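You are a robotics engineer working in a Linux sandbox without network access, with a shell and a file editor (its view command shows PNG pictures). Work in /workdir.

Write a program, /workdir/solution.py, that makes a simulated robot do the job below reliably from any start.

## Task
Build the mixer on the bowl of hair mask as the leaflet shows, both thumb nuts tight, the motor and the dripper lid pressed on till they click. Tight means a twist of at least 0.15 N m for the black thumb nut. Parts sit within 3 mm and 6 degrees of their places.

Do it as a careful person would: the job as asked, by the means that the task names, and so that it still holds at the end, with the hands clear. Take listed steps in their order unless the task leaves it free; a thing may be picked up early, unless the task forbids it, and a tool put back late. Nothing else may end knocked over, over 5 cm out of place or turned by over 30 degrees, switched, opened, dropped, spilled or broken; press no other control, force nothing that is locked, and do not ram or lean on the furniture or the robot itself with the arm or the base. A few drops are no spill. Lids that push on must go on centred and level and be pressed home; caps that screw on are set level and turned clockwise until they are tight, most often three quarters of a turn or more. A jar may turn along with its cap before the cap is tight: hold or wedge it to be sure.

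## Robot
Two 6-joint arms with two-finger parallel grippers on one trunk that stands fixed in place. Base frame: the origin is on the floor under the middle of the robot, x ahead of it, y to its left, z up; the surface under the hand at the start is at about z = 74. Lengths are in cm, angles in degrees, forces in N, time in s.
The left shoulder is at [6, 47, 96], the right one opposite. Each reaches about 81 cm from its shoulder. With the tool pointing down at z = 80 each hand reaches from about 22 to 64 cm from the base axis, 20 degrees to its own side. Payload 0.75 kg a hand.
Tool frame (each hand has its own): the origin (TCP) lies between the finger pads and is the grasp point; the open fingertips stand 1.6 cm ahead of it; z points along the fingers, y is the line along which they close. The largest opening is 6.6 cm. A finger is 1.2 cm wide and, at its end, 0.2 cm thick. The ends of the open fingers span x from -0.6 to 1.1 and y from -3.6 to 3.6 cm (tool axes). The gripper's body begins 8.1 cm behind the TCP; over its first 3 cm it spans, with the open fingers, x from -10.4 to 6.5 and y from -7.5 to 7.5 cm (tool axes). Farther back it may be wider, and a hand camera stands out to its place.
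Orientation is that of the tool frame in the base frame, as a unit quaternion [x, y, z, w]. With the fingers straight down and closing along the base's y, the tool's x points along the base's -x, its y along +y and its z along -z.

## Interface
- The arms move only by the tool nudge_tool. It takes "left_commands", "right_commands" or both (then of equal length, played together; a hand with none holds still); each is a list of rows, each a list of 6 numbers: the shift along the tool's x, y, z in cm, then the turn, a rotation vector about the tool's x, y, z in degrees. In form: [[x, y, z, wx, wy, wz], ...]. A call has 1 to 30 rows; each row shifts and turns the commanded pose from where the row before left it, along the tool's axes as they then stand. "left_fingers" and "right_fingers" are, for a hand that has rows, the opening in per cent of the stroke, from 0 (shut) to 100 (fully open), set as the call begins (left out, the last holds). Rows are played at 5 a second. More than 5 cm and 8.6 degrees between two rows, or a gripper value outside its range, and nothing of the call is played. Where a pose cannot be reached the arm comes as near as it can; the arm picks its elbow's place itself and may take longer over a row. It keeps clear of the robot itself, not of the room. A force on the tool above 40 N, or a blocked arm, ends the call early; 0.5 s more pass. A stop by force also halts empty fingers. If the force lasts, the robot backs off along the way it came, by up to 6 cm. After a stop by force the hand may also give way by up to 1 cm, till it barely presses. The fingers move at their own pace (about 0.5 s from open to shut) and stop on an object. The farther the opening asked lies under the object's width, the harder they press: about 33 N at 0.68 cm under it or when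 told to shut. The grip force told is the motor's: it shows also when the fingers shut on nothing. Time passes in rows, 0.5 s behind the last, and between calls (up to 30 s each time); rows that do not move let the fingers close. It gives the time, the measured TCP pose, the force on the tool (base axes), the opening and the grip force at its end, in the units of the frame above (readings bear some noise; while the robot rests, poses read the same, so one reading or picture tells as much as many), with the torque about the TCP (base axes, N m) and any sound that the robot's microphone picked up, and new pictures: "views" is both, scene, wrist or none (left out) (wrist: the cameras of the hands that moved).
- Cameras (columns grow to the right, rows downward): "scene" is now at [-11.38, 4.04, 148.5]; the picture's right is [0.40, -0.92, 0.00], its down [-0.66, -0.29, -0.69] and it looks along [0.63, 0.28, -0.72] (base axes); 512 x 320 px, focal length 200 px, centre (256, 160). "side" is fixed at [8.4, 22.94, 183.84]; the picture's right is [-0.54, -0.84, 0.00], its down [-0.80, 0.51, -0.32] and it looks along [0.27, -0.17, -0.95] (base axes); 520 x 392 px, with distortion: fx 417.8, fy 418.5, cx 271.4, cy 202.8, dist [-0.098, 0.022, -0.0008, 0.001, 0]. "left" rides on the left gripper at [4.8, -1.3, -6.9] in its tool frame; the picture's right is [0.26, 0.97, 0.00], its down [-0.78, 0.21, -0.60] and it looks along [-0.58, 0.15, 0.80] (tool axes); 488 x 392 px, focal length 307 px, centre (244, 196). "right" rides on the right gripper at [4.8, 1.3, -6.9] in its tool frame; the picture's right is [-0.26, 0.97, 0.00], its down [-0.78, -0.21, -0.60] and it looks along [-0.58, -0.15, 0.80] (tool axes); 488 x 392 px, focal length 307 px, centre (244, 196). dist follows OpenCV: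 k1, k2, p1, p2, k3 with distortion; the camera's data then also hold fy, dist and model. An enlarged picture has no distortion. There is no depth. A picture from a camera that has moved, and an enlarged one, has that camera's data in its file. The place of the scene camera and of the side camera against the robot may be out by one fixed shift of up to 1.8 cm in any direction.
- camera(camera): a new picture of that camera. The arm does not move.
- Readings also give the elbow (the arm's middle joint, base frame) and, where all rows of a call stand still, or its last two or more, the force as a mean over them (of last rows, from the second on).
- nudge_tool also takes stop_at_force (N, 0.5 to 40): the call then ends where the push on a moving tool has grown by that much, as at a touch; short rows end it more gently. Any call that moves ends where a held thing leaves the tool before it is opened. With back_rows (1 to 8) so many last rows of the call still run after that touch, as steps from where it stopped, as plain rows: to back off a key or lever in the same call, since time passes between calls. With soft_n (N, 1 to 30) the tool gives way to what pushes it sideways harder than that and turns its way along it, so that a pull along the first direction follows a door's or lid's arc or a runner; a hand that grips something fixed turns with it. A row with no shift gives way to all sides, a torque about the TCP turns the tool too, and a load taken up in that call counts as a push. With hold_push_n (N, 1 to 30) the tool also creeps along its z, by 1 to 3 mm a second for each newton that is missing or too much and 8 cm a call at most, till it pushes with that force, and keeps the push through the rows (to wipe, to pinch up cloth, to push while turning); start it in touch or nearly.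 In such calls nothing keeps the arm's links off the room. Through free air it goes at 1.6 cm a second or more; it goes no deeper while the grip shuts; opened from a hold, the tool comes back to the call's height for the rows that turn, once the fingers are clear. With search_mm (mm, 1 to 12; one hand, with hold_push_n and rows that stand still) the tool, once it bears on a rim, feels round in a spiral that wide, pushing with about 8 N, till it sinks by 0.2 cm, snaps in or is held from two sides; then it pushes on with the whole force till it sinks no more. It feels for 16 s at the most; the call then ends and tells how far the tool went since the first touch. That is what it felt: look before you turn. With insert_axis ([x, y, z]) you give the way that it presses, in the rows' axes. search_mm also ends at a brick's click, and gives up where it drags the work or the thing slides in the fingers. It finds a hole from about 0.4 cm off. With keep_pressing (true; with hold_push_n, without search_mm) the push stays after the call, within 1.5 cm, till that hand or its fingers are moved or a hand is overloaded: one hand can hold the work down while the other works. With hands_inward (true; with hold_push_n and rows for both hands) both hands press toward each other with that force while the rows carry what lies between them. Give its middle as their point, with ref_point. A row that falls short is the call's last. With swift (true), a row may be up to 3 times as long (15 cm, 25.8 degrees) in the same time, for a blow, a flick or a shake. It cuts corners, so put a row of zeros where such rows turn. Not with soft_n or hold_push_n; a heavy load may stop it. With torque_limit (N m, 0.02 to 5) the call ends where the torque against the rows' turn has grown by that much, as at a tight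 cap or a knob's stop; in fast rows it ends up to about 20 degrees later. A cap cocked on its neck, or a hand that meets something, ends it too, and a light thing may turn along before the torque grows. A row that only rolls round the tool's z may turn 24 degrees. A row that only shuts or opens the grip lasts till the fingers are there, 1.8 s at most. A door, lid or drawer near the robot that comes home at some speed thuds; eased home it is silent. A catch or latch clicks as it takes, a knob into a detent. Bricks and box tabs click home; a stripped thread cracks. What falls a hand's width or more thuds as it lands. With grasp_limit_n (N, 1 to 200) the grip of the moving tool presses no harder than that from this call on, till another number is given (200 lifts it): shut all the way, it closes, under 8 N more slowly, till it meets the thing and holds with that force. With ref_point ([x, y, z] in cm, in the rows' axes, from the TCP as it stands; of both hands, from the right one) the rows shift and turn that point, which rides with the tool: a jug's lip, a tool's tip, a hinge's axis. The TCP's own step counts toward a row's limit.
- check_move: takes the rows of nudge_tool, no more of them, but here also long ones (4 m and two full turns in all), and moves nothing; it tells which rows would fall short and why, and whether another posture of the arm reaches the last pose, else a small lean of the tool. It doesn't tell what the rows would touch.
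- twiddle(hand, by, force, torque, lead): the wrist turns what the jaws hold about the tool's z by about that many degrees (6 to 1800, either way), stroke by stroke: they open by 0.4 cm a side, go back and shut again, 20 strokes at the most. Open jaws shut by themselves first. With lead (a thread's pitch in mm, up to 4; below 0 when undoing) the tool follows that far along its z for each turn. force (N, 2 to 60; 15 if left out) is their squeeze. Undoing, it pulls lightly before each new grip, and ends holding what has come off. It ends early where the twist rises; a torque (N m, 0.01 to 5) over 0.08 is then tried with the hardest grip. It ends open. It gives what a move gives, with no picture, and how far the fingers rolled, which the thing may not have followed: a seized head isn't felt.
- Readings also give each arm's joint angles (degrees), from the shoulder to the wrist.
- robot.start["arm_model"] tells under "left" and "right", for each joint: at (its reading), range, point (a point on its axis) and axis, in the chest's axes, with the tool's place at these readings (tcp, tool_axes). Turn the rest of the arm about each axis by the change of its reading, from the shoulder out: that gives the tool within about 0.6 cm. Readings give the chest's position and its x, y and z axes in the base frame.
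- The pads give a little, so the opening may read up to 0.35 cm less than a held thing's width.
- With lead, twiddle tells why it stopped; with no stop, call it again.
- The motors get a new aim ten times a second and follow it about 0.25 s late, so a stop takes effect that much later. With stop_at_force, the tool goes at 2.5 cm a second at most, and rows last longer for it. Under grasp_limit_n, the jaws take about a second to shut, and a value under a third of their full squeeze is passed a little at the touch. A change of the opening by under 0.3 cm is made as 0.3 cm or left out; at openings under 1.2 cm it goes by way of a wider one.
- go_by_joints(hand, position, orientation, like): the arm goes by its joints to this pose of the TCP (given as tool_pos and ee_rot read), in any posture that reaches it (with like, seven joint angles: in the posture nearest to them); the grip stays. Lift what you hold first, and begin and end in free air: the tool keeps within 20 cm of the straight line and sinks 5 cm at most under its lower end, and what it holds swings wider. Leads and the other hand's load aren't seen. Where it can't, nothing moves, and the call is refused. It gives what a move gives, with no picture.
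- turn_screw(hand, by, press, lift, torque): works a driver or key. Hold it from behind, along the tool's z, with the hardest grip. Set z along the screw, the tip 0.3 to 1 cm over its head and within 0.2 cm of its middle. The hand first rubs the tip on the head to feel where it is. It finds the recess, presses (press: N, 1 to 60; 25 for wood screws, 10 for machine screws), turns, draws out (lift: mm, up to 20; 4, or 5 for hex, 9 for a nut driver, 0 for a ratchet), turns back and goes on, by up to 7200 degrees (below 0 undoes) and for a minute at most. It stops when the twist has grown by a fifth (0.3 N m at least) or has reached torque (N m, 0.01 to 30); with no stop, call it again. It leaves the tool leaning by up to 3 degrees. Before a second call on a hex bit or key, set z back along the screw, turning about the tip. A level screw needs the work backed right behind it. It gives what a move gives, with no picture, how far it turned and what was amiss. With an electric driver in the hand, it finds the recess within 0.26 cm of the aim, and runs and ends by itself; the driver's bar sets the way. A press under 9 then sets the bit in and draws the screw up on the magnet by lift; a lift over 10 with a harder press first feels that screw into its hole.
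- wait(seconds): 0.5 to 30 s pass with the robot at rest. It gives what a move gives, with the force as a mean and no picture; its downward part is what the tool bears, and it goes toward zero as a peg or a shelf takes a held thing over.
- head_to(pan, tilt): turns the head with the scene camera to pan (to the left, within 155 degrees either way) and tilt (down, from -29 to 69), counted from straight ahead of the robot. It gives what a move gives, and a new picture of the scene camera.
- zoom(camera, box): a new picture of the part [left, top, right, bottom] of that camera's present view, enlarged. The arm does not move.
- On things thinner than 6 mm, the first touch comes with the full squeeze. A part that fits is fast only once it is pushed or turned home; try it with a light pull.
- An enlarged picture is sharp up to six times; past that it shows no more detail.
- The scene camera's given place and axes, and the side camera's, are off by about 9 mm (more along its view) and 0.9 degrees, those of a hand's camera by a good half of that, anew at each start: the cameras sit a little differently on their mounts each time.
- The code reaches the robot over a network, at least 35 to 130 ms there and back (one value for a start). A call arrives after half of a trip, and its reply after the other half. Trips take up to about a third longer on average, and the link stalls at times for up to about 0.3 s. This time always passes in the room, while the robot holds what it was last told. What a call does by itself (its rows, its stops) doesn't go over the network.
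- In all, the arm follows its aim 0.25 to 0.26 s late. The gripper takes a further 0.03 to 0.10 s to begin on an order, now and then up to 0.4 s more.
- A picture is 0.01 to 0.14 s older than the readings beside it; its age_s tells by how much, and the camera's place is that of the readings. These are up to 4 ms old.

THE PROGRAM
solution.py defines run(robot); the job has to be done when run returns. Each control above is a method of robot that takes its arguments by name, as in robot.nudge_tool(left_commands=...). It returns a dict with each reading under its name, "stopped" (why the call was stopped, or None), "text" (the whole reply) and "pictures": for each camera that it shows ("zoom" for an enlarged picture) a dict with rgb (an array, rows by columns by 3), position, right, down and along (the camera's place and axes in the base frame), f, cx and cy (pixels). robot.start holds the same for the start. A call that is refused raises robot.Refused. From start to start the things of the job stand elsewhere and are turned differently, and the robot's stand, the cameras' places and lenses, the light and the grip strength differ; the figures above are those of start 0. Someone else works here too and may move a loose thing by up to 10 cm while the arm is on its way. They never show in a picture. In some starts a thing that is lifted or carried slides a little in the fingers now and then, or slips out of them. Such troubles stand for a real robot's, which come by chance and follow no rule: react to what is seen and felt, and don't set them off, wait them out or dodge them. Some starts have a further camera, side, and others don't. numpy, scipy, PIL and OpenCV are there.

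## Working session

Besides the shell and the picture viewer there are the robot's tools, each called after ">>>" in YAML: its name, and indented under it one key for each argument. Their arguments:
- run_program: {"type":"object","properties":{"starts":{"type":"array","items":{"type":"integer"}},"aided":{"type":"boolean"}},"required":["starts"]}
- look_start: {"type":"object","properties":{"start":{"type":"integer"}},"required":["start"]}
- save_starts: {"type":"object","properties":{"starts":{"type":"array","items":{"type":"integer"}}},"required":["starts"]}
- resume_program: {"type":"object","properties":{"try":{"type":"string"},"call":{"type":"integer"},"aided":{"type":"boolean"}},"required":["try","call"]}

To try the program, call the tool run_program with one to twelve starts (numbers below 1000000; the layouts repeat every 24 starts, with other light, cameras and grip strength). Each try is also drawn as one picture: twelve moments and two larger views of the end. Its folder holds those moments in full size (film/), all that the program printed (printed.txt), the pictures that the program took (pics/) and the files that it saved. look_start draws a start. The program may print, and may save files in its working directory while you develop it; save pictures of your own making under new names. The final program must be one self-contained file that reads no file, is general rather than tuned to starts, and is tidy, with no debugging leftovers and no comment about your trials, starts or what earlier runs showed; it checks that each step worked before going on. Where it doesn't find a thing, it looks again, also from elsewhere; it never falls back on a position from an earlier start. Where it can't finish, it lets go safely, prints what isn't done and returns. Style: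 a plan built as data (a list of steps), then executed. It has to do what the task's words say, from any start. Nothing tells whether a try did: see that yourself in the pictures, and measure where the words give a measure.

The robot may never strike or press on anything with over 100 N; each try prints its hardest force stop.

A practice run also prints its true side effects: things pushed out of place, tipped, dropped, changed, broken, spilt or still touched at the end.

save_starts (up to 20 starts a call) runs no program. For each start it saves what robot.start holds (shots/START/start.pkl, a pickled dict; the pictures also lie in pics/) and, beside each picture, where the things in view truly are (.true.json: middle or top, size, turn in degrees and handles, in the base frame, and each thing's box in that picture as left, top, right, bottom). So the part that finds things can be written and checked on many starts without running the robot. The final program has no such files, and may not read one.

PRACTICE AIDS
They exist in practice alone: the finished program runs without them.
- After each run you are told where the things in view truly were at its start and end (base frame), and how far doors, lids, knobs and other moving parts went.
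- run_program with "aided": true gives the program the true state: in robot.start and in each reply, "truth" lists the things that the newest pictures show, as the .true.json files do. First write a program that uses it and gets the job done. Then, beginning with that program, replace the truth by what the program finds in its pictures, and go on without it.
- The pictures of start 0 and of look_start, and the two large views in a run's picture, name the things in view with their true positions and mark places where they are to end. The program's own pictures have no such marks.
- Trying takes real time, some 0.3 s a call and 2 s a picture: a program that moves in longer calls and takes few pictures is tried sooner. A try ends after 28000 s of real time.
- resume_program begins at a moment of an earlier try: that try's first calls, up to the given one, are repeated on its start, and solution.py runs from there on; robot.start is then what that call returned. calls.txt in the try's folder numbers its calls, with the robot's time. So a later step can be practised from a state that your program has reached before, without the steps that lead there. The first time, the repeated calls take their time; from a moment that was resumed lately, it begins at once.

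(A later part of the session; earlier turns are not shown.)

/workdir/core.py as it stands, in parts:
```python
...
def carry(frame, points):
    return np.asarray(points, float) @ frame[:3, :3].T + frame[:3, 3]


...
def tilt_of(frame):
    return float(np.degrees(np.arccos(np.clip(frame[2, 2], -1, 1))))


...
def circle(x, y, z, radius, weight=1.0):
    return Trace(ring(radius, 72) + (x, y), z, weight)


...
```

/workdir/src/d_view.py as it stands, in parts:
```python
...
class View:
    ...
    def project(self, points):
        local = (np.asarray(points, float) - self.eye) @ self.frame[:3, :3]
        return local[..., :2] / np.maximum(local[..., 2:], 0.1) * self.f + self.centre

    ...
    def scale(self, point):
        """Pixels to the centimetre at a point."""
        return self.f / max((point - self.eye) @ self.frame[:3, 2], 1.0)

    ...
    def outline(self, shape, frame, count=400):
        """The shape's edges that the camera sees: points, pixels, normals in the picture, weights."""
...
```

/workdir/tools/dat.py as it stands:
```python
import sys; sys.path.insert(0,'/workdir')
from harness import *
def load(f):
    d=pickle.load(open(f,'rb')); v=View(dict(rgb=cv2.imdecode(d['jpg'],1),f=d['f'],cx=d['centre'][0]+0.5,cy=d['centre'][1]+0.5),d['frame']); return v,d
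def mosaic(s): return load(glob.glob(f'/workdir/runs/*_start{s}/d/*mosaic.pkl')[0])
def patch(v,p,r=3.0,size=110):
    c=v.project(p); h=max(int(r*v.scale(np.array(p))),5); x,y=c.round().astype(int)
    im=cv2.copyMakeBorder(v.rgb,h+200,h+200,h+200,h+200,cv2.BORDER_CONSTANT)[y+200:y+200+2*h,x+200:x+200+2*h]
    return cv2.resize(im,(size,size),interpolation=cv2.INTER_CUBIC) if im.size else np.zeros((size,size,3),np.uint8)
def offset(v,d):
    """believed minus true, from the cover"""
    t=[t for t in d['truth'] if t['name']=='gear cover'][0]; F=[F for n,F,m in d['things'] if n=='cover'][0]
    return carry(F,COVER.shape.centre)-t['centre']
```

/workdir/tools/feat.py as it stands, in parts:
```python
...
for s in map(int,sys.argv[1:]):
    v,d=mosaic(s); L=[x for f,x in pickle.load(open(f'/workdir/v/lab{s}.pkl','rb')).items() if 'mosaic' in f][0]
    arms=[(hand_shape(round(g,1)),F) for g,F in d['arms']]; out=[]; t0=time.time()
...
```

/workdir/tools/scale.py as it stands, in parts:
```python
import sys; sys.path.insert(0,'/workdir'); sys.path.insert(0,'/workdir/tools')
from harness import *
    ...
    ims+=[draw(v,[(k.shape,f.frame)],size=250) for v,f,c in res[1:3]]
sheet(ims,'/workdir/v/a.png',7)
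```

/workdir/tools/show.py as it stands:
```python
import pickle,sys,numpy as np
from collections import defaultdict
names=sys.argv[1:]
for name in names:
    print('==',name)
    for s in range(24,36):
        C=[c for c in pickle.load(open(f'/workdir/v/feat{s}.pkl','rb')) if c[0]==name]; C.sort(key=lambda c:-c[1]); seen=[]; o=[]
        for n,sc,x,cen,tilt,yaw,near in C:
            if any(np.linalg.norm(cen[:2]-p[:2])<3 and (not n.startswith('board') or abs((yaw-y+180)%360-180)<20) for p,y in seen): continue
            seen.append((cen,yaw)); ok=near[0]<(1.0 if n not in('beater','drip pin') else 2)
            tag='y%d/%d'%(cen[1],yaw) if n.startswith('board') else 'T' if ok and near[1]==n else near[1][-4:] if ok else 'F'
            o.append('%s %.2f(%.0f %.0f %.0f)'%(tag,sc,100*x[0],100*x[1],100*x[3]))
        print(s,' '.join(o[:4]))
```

```bash
cd /workdir/tools; python3 show.py 'orange gear' 'blue gear' 'drip pin' 'dripper lid' | cut -c1-85; python3 - <<'E'
import pickle,numpy as np
for n in ('lid','cover','motor','dripper','bowl','leaflet'):
    o=[]
    for s in range(24,36):
        C=sorted([c for c in pickle.load(open(f'/workdir/v/feat{s}.pkl','rb')) if c[0]==n],key=lambda c:-c[1])
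        r=max([c[1] for c in C if np.linalg.norm(c[3]-C[0][3])>4]+[0]); o.append('%.2f/%.2f'%(C[0][1],r))
    print(n,*o)
E
cat > /tmp/t.py <<'E'
import sys; sys.path.insert(0,'/workdir/tools')
from dat import *
out=[]
for s,y in ((27,16),(30,72)):
    for f,items in pickle.load(open(f'/workdir/v/lab{s}.pkl','rb')).items():
        for name,F,score,worst,seen,t in items:
            if name=='beater' and abs(t['centre'][1]-y)<3 and ('wide' not in f):
                v,d=load(f); v.screens=[]; c=carry(F,BEATER.shape.centre); raw=patch(v,c,7,240)
                px=v.outline(BEATER.shape,F)[1]; h=int(7*v.scale(c)); q=(px-v.project(c).round()+h+0.5)*240/(2*h)
                for p in q[::2]: cv2.circle(raw,tuple(p.astype(int).tolist()),0,(255,0,255),-1)
                cv2.putText(raw,'%.2f %.2f t%d'%(score,worst,tilt_of(F)),(2,12),0,0.45,(255,0,0),1); out.append(raw)
out+=[out[0]*0]*(-len(out)%5)
cv2.imwrite('/workdir/v/a.png',np.vstack([np.hstack(out[i:i+5]) for i in range(0,len(out),5)])[:,:,::-1])
E
python3 /tmp/t.py
```

```text
== orange gear
24 T 0.42(35 32 78) T 0.41(33 31 77) T 0.29(45 12 64) F 0.19(11 8 41)
25 T 0.45(41 36 84) T 0.42(36 31 83)
26 T 0.44(38 34 84) T 0.40(34 29 85)
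27 T 0.42(36 32 88) T 0.41(35 30 80) F 0.19(9 5 46)
28 T 0.44(39 33 83) T 0.42(36 33 84) F 0.21(13 5 51)
29 T 0.49(47 39 80) T 0.47(43 38 80) F 0.16(9 6 32)
30 T 0.45(40 34 85) T 0.43(36 33 81)
31 T 0.43(38 33 83) T 0.38(30 25 78) F 0.14(16 4 36)
32 T 0.39(33 26 83) T 0.35(28 22 76) F 0.13(11 8 19)
33 T 0.45(40 36 80) T 0.42(36 31 81) F 0.15(9 6 28) F 0.13(6 3 28)
34 T 0.47(42 39 84) T 0.46(40 37 79)
35 T 0.49(47 39 84) T 0.46(43 36 82)
== blue gear
24 T 0.43(39 33 66) F 0.16(7 6 35)
25 F 0.49(59 49 85)
26 T 0.42(36 33 71) T 0.30(18 17 63)
27 T 0.36(27 24 76) F 0.20(10 9 44) F 0.00(9 3 -1)
28 T 0.40(34 29 80) F 0.11(8 3 32)
29 T 0.34(25 22 71)
30 T 0.40(32 30 76) F 0.14(8 4 50) F 0.00(14 2 0)
31 T 0.34(26 22 83) F 0.22(10 8 55)
32 T 0.38(31 26 74) F 0.16(10 6 32)
33 T 0.40(37 27 79) F 0.13(15 6 41)
34 T 0.41(34 30 77)
35 T 0.41(36 29 78) F 0.30(42 19 66)
== drip pin
24 F 0.36(37 29 63) T 0.31(29 22 47) F 0.19(29 8 33) F 0.18(14 10 31)
25 F 0.33(33 26 66) T 0.31(27 21 49) F 0.21(18 14 34) F 0.20(25 19 32)
26 F 0.34(34 26 64) T 0.33(30 24 49) F 0.23(26 9 37) F 0.20(14 12 37)
27 T 0.36(35 28 49) F 0.33(33 26 68) F 0.22(28 19 25) F 0.19(19 15 36)
28 F 0.36(36 28 66) T 0.34(30 23 53) F 0.22(29 11 42) F 0.19(17 14 40)
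29 F 0.35(36 28 64) T 0.29(28 22 41) ater 0.26(29 12 41) F 0.22(22 19 40)
30 F 0.36(37 28 62) T 0.33(33 25 45) F 0.21(17 14 35) ater 0.21(16 12 37)
31 F 0.33(36 28 53) T 0.33(34 25 44) F 0.22(23 13 33) ater 0.20(26 19 30)
32 F 0.35(39 29 54) T 0.27(27 23 35) F 0.21(25 11 44) F 0.21(20 12 33)
33 T 0.40(39 30 54) F 0.33(35 26 58) F 0.21(16 13 34) F 0.18(21 18 29)
34 T 0.35(30 21 59) F 0.34(34 26 66) F 0.21(38 19 25) F 0.20(37 9 28)
35 F 0.36(37 28 60) T 0.32(35 29 37) F 0.20(23 13 38) F 0.17(16 10 26)
== dripper lid
24 T 0.59(69 57 52) F 0.25(15 10 59) F 0.25(15 10 57) F 0.24(13 8 64)
25 T 0.64(69 60 58) F 0.25(14 11 58) F 0.24(14 8 63) F 0.24(14 8 58)
26 T 0.74(81 72 83) F 0.27(19 13 55) F 0.26(17 14 54) F 0.25(22 15 65)
27 T 0.69(76 64 81) F 0.28(27 17 62) F 0.28(18 13 59) F 0.23(11 8 63)
28 T 0.67(74 61 73) F 0.28(18 14 66) F 0.26(16 11 63) F 0.23(14 6 66)
29 T 0.58(72 57 49) F 0.25(13 11 64) F 0.25(20 11 47) F 0.24(17 11 50)
30 T 0.67(70 63 70) F 0.25(25 19 36) F 0.25(14 8 63) F 0.24(12 10 59)
31 T 0.67(70 64 61) F 0.25(13 11 73) F 0.24(12 9 61) F 0.24(18 15 59)
32 T 0.61(68 52 64) F 0.23(12 7 68) F 0.23(13 6 65) F 0.22(17 2 55)
33 T 0.66(75 58 60) F 0.33(33 27 44) F 0.25(17 13 49) F 0.24(16 8 55)
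34 T 0.72(80 68 73) T 0.32(32 21 63) F 0.27(17 14 56) F 0.26(16 10 62)
35 T 0.58(71 50 53) F 0.26(15 11 59) F 0.25(20 15 46) F 0.24(13 9 66)
lid 0.62/0.18 0.56/0.22 0.61/0.26 0.50/0.19 0.60/0.19 0.60/0.17 0.56/0.18 0.56/0.16 0.54/0.21 0.60/0.19 0.60/0.19 0.61/0.22
cover 0.75/0.16 0.70/0.20 0.69/0.26 0.69/0.26 0.70/0.24 0.77/0.16 0.67/0.25 0.67/0.16 0.69/0.19 0.70/0.22 0.73/0.19 0.73/0.23
motor 0.69/0.22 0.67/0.22 0.58/0.21 0.65/0.23 0.64/0.20 0.67/0.21 0.61/0.22 0.57/0.18 0.65/0.23 0.63/0.20 0.66/0.35 0.69/0.23
dripper 0.69/0.31 0.68/0.33 0.63/0.25 0.62/0.28 0.53/0.25 0.70/0.32 0.64/0.37 0.67/0.31 0.61/0.22 0.64/0.29 0.64/0.29 0.62/0.31
bowl 0.62/0.26 0.58/0.15 0.60/0.16 0.59/0.16 0.61/0.16 0.64/0.17 0.60/0.16 0.56/0.16 0.58/0.16 0.57/0.16 0.61/0.17 0.65/0.16
leaflet 0.50/0.46 0.46/0.42 0.55/0.43 0.64/0.46 0.43/0.31 0.43/0.33 0.45/0.38 0.46/0.39 0.48/0.43 0.51/0.42 0.52/0.32 0.59/0.44
```

View /workdir/v/a.png

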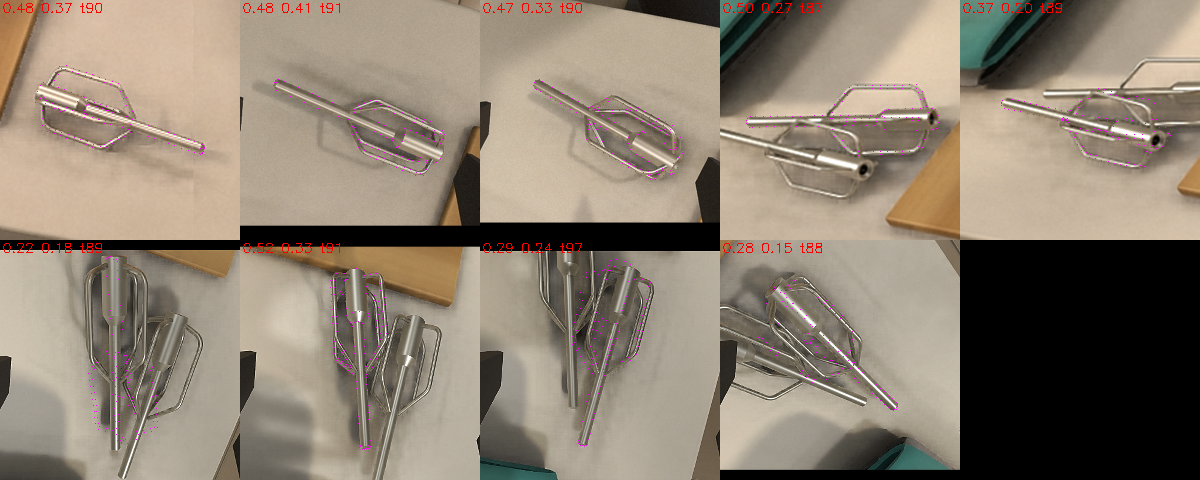

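```bash
cd /workdir && wc -l src/*.py && cat src/a_base.py src/b_solids.py
```

```text
   115 src/a_base.py
   199 src/b_solids.py
   150 src/c_parts.py
   224 src/d_view.py
   129 src/e_belief.py
   243 src/f_arm.py
   114 src/g_grips.py
    84 src/h_spot.py
   242 src/h_table.py
   151 src/h_takestock.py
   131 src/i_ways.py
   150 src/j_hands.py
   234 src/k_fit.py
   192 src/m_job.py
  2358 total
from collections import Counter
from contextlib import contextmanager, suppress
from dataclasses import dataclass, field
from functools import cache
from itertools import islice, product

import cv2
import numpy as np
from scipy.spatial import ConvexHull, cKDTree
from scipy.spatial.transform import Rotation

cv2.setNumThreads(1)

# ---------------------------------------------------------------- frames (cm, degrees)

UP = np.array([0.0, 0.0, 1.0])
TABLE_Z = 74.0
BOARD_Z = 74.8


def turn(axis, degrees):
    """Rotation about x, y or z (0, 1, 2) as a 4 x 4 frame; an array of angles gives a stack."""
    angle = np.radians(degrees)
    frame = np.zeros(np.shape(angle) + (4, 4))
    i, j = (axis + 1) % 3, (axis + 2) % 3
    frame[..., axis, axis] = frame[..., 3, 3] = 1
    frame[..., i, i] = frame[..., j, j] = np.cos(angle)
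    frame[..., j, i] = np.sin(angle)
    frame[..., i, j] = -np.sin(angle)
    return frame


def shift(x=0.0, y=0.0, z=0.0):
    frame = np.eye(4)
    frame[:3, 3] = x, y, z
    return frame


def make_frame(rotation, position):
    frame = np.eye(4)
    frame[:3, :3], frame[:3, 3] = rotation, position
    return frame


def inverse(frame):
    return np.linalg.inv(frame)


def carry(frame, points):
    return np.asarray(points, float) @ frame[:3, :3].T + frame[:3, 3]


def unit(vectors):
    return vectors / np.maximum(np.linalg.norm(vectors, axis=-1, keepdims=True), 1e-12)


def length(vector):
    return float(np.linalg.norm(vector))


def cross(a, b):
    return a[..., [1, 2, 0]] * b[..., [2, 0, 1]] - a[..., [2, 0, 1]] * b[..., [1, 2, 0]]


def rotation_of(vector):
    return cv2.Rodrigues(np.radians(np.asarray(vector, float)))[0]


def vector_of(rotation):
    return Rotation.from_matrix(rotation).as_rotvec(degrees=True)


def turn_between(a, b):
    """The shortest rotation vector that takes direction a to direction b."""
    axis = cross(unit(a), unit(b))
    return unit(axis) * np.degrees(np.arctan2(length(axis), unit(a) @ unit(b)))


def nudged(frame, step, pivot=None):
    """The frame shifted by step[:3] and turned by step[3:] about a pivot, all in outer axes."""
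    pivot = frame[:3, 3] if pivot is None else pivot
    rotation = rotation_of(step[3:])
    return make_frame(rotation @ frame[:3, :3], rotation @ (frame[:3, 3] - pivot) + pivot + step[:3])


def difference(frame, other, point=(0, 0, 0)):
    """Shift of a body point and turn that lead from other to frame."""
    return np.r_[carry(frame, point) - carry(other, point), vector_of(frame[:3, :3] @ other[:3, :3].T)]


def tilt_of(frame):
    return float(np.degrees(np.arccos(np.clip(frame[2, 2], -1, 1))))


def yaw_of(frame):
    return float(np.degrees(np.arctan2(frame[1, 0] - frame[0, 1], frame[0, 0] + frame[1, 1])))


def wrap(degrees, period=360.0):
    return (degrees + period / 2) % period - period / 2


def levelled(frame):
    return shift(*frame[:3, 3]) @ turn(2, yaw_of(frame))


def cheapest(costs):
    return np.unravel_index(np.argmin(costs), np.shape(costs))


def ring(radius, count, phase=0.0):
    angles = np.radians(phase + np.arange(count) * 360 / count)
    return radius * np.c_[np.cos(angles), np.sin(angles)]


# ---------------------------------------------------------------- solids


def strokes(starts, ends, spacing):
    """Points and directions along straight edges."""
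    span = np.linalg.norm(ends - starts, axis=1)
    counts = np.maximum(np.round(span / spacing).astype(int), 1)
    index = np.repeat(np.arange(len(starts)), counts)
    share = (np.arange(len(index)) - np.repeat(np.cumsum(counts) - counts, counts) + 0.5) / counts[index]
    return starts[index] + share[:, None] * (ends - starts)[index], unit(ends - starts)[index], index


class Lathe:
    """A turned solid. The profile runs anticlockwise through (radius, height, weight of that edge)."""

    def __init__(self, profile, colour, frame=None, outline=1.0):
        profile = np.array(profile, float)
        self.corners, self.weights = profile[:, :2], profile[:, 2]
        self.steps = np.roll(self.corners, -1, 0) - self.corners
        self.walls = (self.corners[:, 0] + np.roll(self.corners[:, 0], -1)) > 1e-6
        self.colour, self.outline = colour, outline
        self.frame = np.eye(4) if frame is None else frame
        self.back = inverse(self.frame)
        self.hull = carry(self.frame, [(*xy, z) for r, z in self.corners for xy in ring(r, 16)])

    def edges(self, eye, spacing):
        eye = carry(self.back, eye)
        found = []
        for (radius, z), weight in zip(self.corners, self.weights):
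            if weight > 0:
                xy = ring(1.0, max(int(2 * np.pi * radius / spacing), 12), 7.0)
                flat = np.zeros(len(xy))
                found.append((np.c_[radius * xy, flat + z], np.c_[-xy[:, 1], xy[:, 0], flat], flat + weight))
        sides = (self.steps[:, 1] > 0.5 * spacing) & self.walls & (self.outline > 0)
        start, step = self.corners[sides], self.steps[sides]
        cosine = (start[:, 0] + step[:, 0] / step[:, 1] * (eye[2] - start[:, 1])) / max(length(eye[:2]), 1e-6)
        seen = np.abs(cosine) < 0.97
        if seen.any():
            start, end = np.tile(start[seen], (2, 1)), np.tile((start + step)[seen], (2, 1))
            angle = np.arctan2(eye[1], eye[0]) + np.r_[np.arccos(cosine[seen]), -np.arccos(cosine[seen])]
            way = np.c_[np.cos(angle), np.sin(angle)]
            points, along, _ = strokes(np.c_[way * start[:, :1], start[:, 1]], np.c_[way * end[:, :1], end[:, 1]], spacing)
            found.append((points, along, np.full(len(points), self.outline)))
        return [(carry(self.frame, p), d @ self.frame[:3, :3].T, w) for p, d, w in found]

    def hit(self, eye, rays):
        """How far along each ray the solid begins."""
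        eye, rays = carry(self.back, eye), rays @ self.frame[:3, :3]
        (r, z), (dr, dz) = self.corners[self.walls].T, self.steps[self.walls].T
        flat = np.abs(dz) < 1e-6
        rise = np.where(np.abs(rays[:, 2:]) < 1e-9, 1e-9, rays[:, 2:])
        a0, b0, c0 = (rays[:, :2] ** 2).sum(1)[:, None], (rays[:, :2] @ eye[:2])[:, None], eye[:2] @ eye[:2]
        t = (z[flat] - eye[2]) / rise
        share = (np.sqrt(np.maximum(a0 * t * t + 2 * b0 * t + c0, 0)) - r[flat]) / dr[flat]
        nearest = np.where((share >= 0) & (share <= 1) & (t > 0), t, np.inf).min(1, initial=np.inf)
        r, z, slope, dz = r[~flat], z[~flat], dr[~flat] / dz[~flat], dz[~flat]
        m, k = r + slope * (eye[2] - z), slope * rise
        a, b, c = a0 - k * k + 1e-12, b0 - m * k, c0 - m * m
        square = b * b - a * c
        root = np.sqrt(np.maximum(square, 0))
        for t in ((-b - root) / a, (-b + root) / a):
            share = (eye[2] + t * rise - z) / dz
            good = (square > 0) & (share >= 0) & (share <= 1) & (t > 0)
            nearest = np.minimum(nearest, np.where(good, t, np.inf).min(1, initial=np.inf))
        return nearest

    def distance(self, points):
        points = carry(self.back, points)
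        r = np.hypot(points[:, :1], points[:, 1:2]) - self.corners[self.walls, 0]
        z = points[:, 2:] - self.corners[self.walls, 1]
        dr, dz = self.steps[self.walls].T
        share = np.clip((r * dr + z * dz) / (dr * dr + dz * dz), 0, 1)
        gap = np.sqrt(((r - share * dr) ** 2 + (z - share * dz) ** 2).min(1))
        crossings = ((z >= 0) != (z >= dz)) & (r < z * dr / np.where(dz == 0, 1, dz))
        return np.where(crossings.sum(1) % 2 == 1, -gap, gap)


class Block:
    """A convex solid round the given corners."""

    def __init__(self, corners, colour, weight=1.0):
        self.hull, self.colour = np.array(corners, float), colour
        hull = ConvexHull(self.hull)
        self.planes = hull.equations[np.unique(hull.equations.round(4), axis=0, return_index=True)[1]]
        ends = [(np.delete(face, k), i, j) for i, face in enumerate(hull.simplices)
                for k, j in enumerate(hull.neighbors[i]) if i < j and hull.equations[i, :3] @ hull.equations[j, :3] < 0.999]
        self.ends = self.hull[np.array([e[0] for e in ends])]
        self.faces = hull.equations[np.array([e[1:] for e in ends])]
        self.weight = weight

    def edges(self, eye, spacing):
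        facing = (self.faces @ np.r_[eye, 1] > 0).sum(1)
        if self.weight == 0 or not facing.any():
            return []
        points, along, index = strokes(self.ends[facing > 0, 0], self.ends[facing > 0, 1], spacing)
        sharp = 1 - (self.faces[:, 0, :3] * self.faces[:, 1, :3]).sum(1)
        return [(points, along, self.weight * np.where(facing == 1, 1, np.minimum(sharp, 1))[facing > 0][index])]

    def hit(self, eye, rays):
        height, closing = self.planes @ np.r_[eye, 1], rays @ self.planes[:, :3].T
        t = -height / np.where(np.abs(closing) < 1e-9, 1e-9, closing)
        enter, leave = np.where(closing < 0, t, 0).max(1), np.where(closing >= 0, t, np.inf).min(1)
        return np.where((enter > 0) & (enter < leave), enter, np.inf)

    def distance(self, points):
        return (points @ self.planes[:, :3].T + self.planes[:, 3]).max(1)


class Trace:
    """Edges without a body: a closed line of corners at some height, or a circle."""

    colour = None

    def __init__(self, outline, z, weight=1.0, keep=None):
        self.hull = np.c_[outline, np.full(len(outline), z)]
        self.keep = np.arange(len(outline)) if keep is None else np.array(keep)
        self.weight = weight

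    def edges(self, eye, spacing):
        starts, ends = self.hull[self.keep], np.roll(self.hull, -1, 0)[self.keep]
        points, along, _ = strokes(starts, ends, spacing)
        stride = max(int(len(points) * spacing / np.linalg.norm(ends - starts, axis=1).sum()), 1)
        stride -= 1 - stride % 2
        return [(points[::stride], along[::stride], np.full(len(points[::stride]), self.weight))]


class Bore(Trace):
    """A round hole in a level face; rims are (radius, depth, weight), from the face down."""

    def __init__(self, x, y, z, rims):
        super().__init__(ring(rims[0][0], 8) + (x, y), z)
        self.middle, self.rims = np.array([x, y, z]), rims

    def edges(self, eye, spacing):
        eye, found = eye - self.middle, []
        for k, (radius, depth, weight) in enumerate(self.rims if eye[2] > 0 else ()):
            xy = ring(1.0, max(int(2 * np.pi * radius / spacing), 12), 7.0)
            points = np.c_[radius * xy, np.full(len(xy), -depth)]
            keep = np.ones(len(xy), bool)
            for wide, level, _ in self.rims[:k]:
                keep &= np.linalg.norm(points[:, :2] + (eye - points)[:, :2] * (depth - level) / (eye[2] + depth), axis=1) < wide
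            points = points + (eye - points) * depth / (eye[2] + depth) + self.middle
            found.append((points[keep], np.c_[-xy[:, 1], xy[:, 0], 0 * xy[:, 0]][keep], np.full(keep.sum(), weight)))
        return found


def circle(x, y, z, radius, weight=1.0):
    return Trace(ring(radius, 72) + (x, y), z, weight)


def prism(outline, low, high, colour, weight=1.0):
    return Block([(*xy, z) for xy in outline for z in (low, high)], colour, weight)


def box(x, y, z, colour=None, weight=1.0):
    return Block([(a, b, c) for a in x for b in y for c in z], colour, weight)


def rod(start, end, radius, colour, outline=1.0):
    way = np.subtract(end, start)
    frame = make_frame(rotation_of(turn_between(UP, way)), start)
    return Lathe([(0, 0, 0), (radius, 0, 0), (radius, length(way), 0), (0, length(way), 0)], colour, frame, outline)


class Shape:
    """Solids and traces that make up one rigid thing. Glass solids hide nothing."""

    def __init__(self, *pieces):
        self.pieces = pieces
        self.solids = [p for p in pieces if not isinstance(p, Trace)]
        self.opaque = [p for p in self.solids if p.colour != "glass"]
        self.hull = np.vstack([p.hull for p in pieces])
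        self.centre = (self.hull.min(0) + self.hull.max(0)) / 2
        self.half = np.ptp(self.hull, axis=0) / 2
        self.radius = float(np.linalg.norm(self.hull - self.centre, axis=1).max())

    def edges(self, eye, spacing):
        found = [e for piece in self.pieces for e in piece.edges(eye, spacing)]
        return [np.concatenate(column) for column in zip(*found)]

    def hit(self, eye, rays):
        return np.array([solid.hit(eye, rays) for solid in self.opaque])

    def distance(self, points):
        return np.min([solid.distance(points) for solid in self.solids], axis=0)


def depth_along(bodies, eye, rays):
    """How far each ray runs before it meets one of the (shape, frame) bodies."""
    depth = np.full(len(rays), np.inf)
    for shape, frame in bodies:
        centre = carry(frame, shape.centre) - eye
        near = centre @ centre - np.maximum(rays @ centre, 0) ** 2 < shape.radius ** 2
        if near.any():
            found = shape.hit(carry(inverse(frame), eye), rays[near] @ frame[:3, :3]).min(0, initial=np.inf)
            depth[near] = np.minimum(depth[near], found)
    return depth
```

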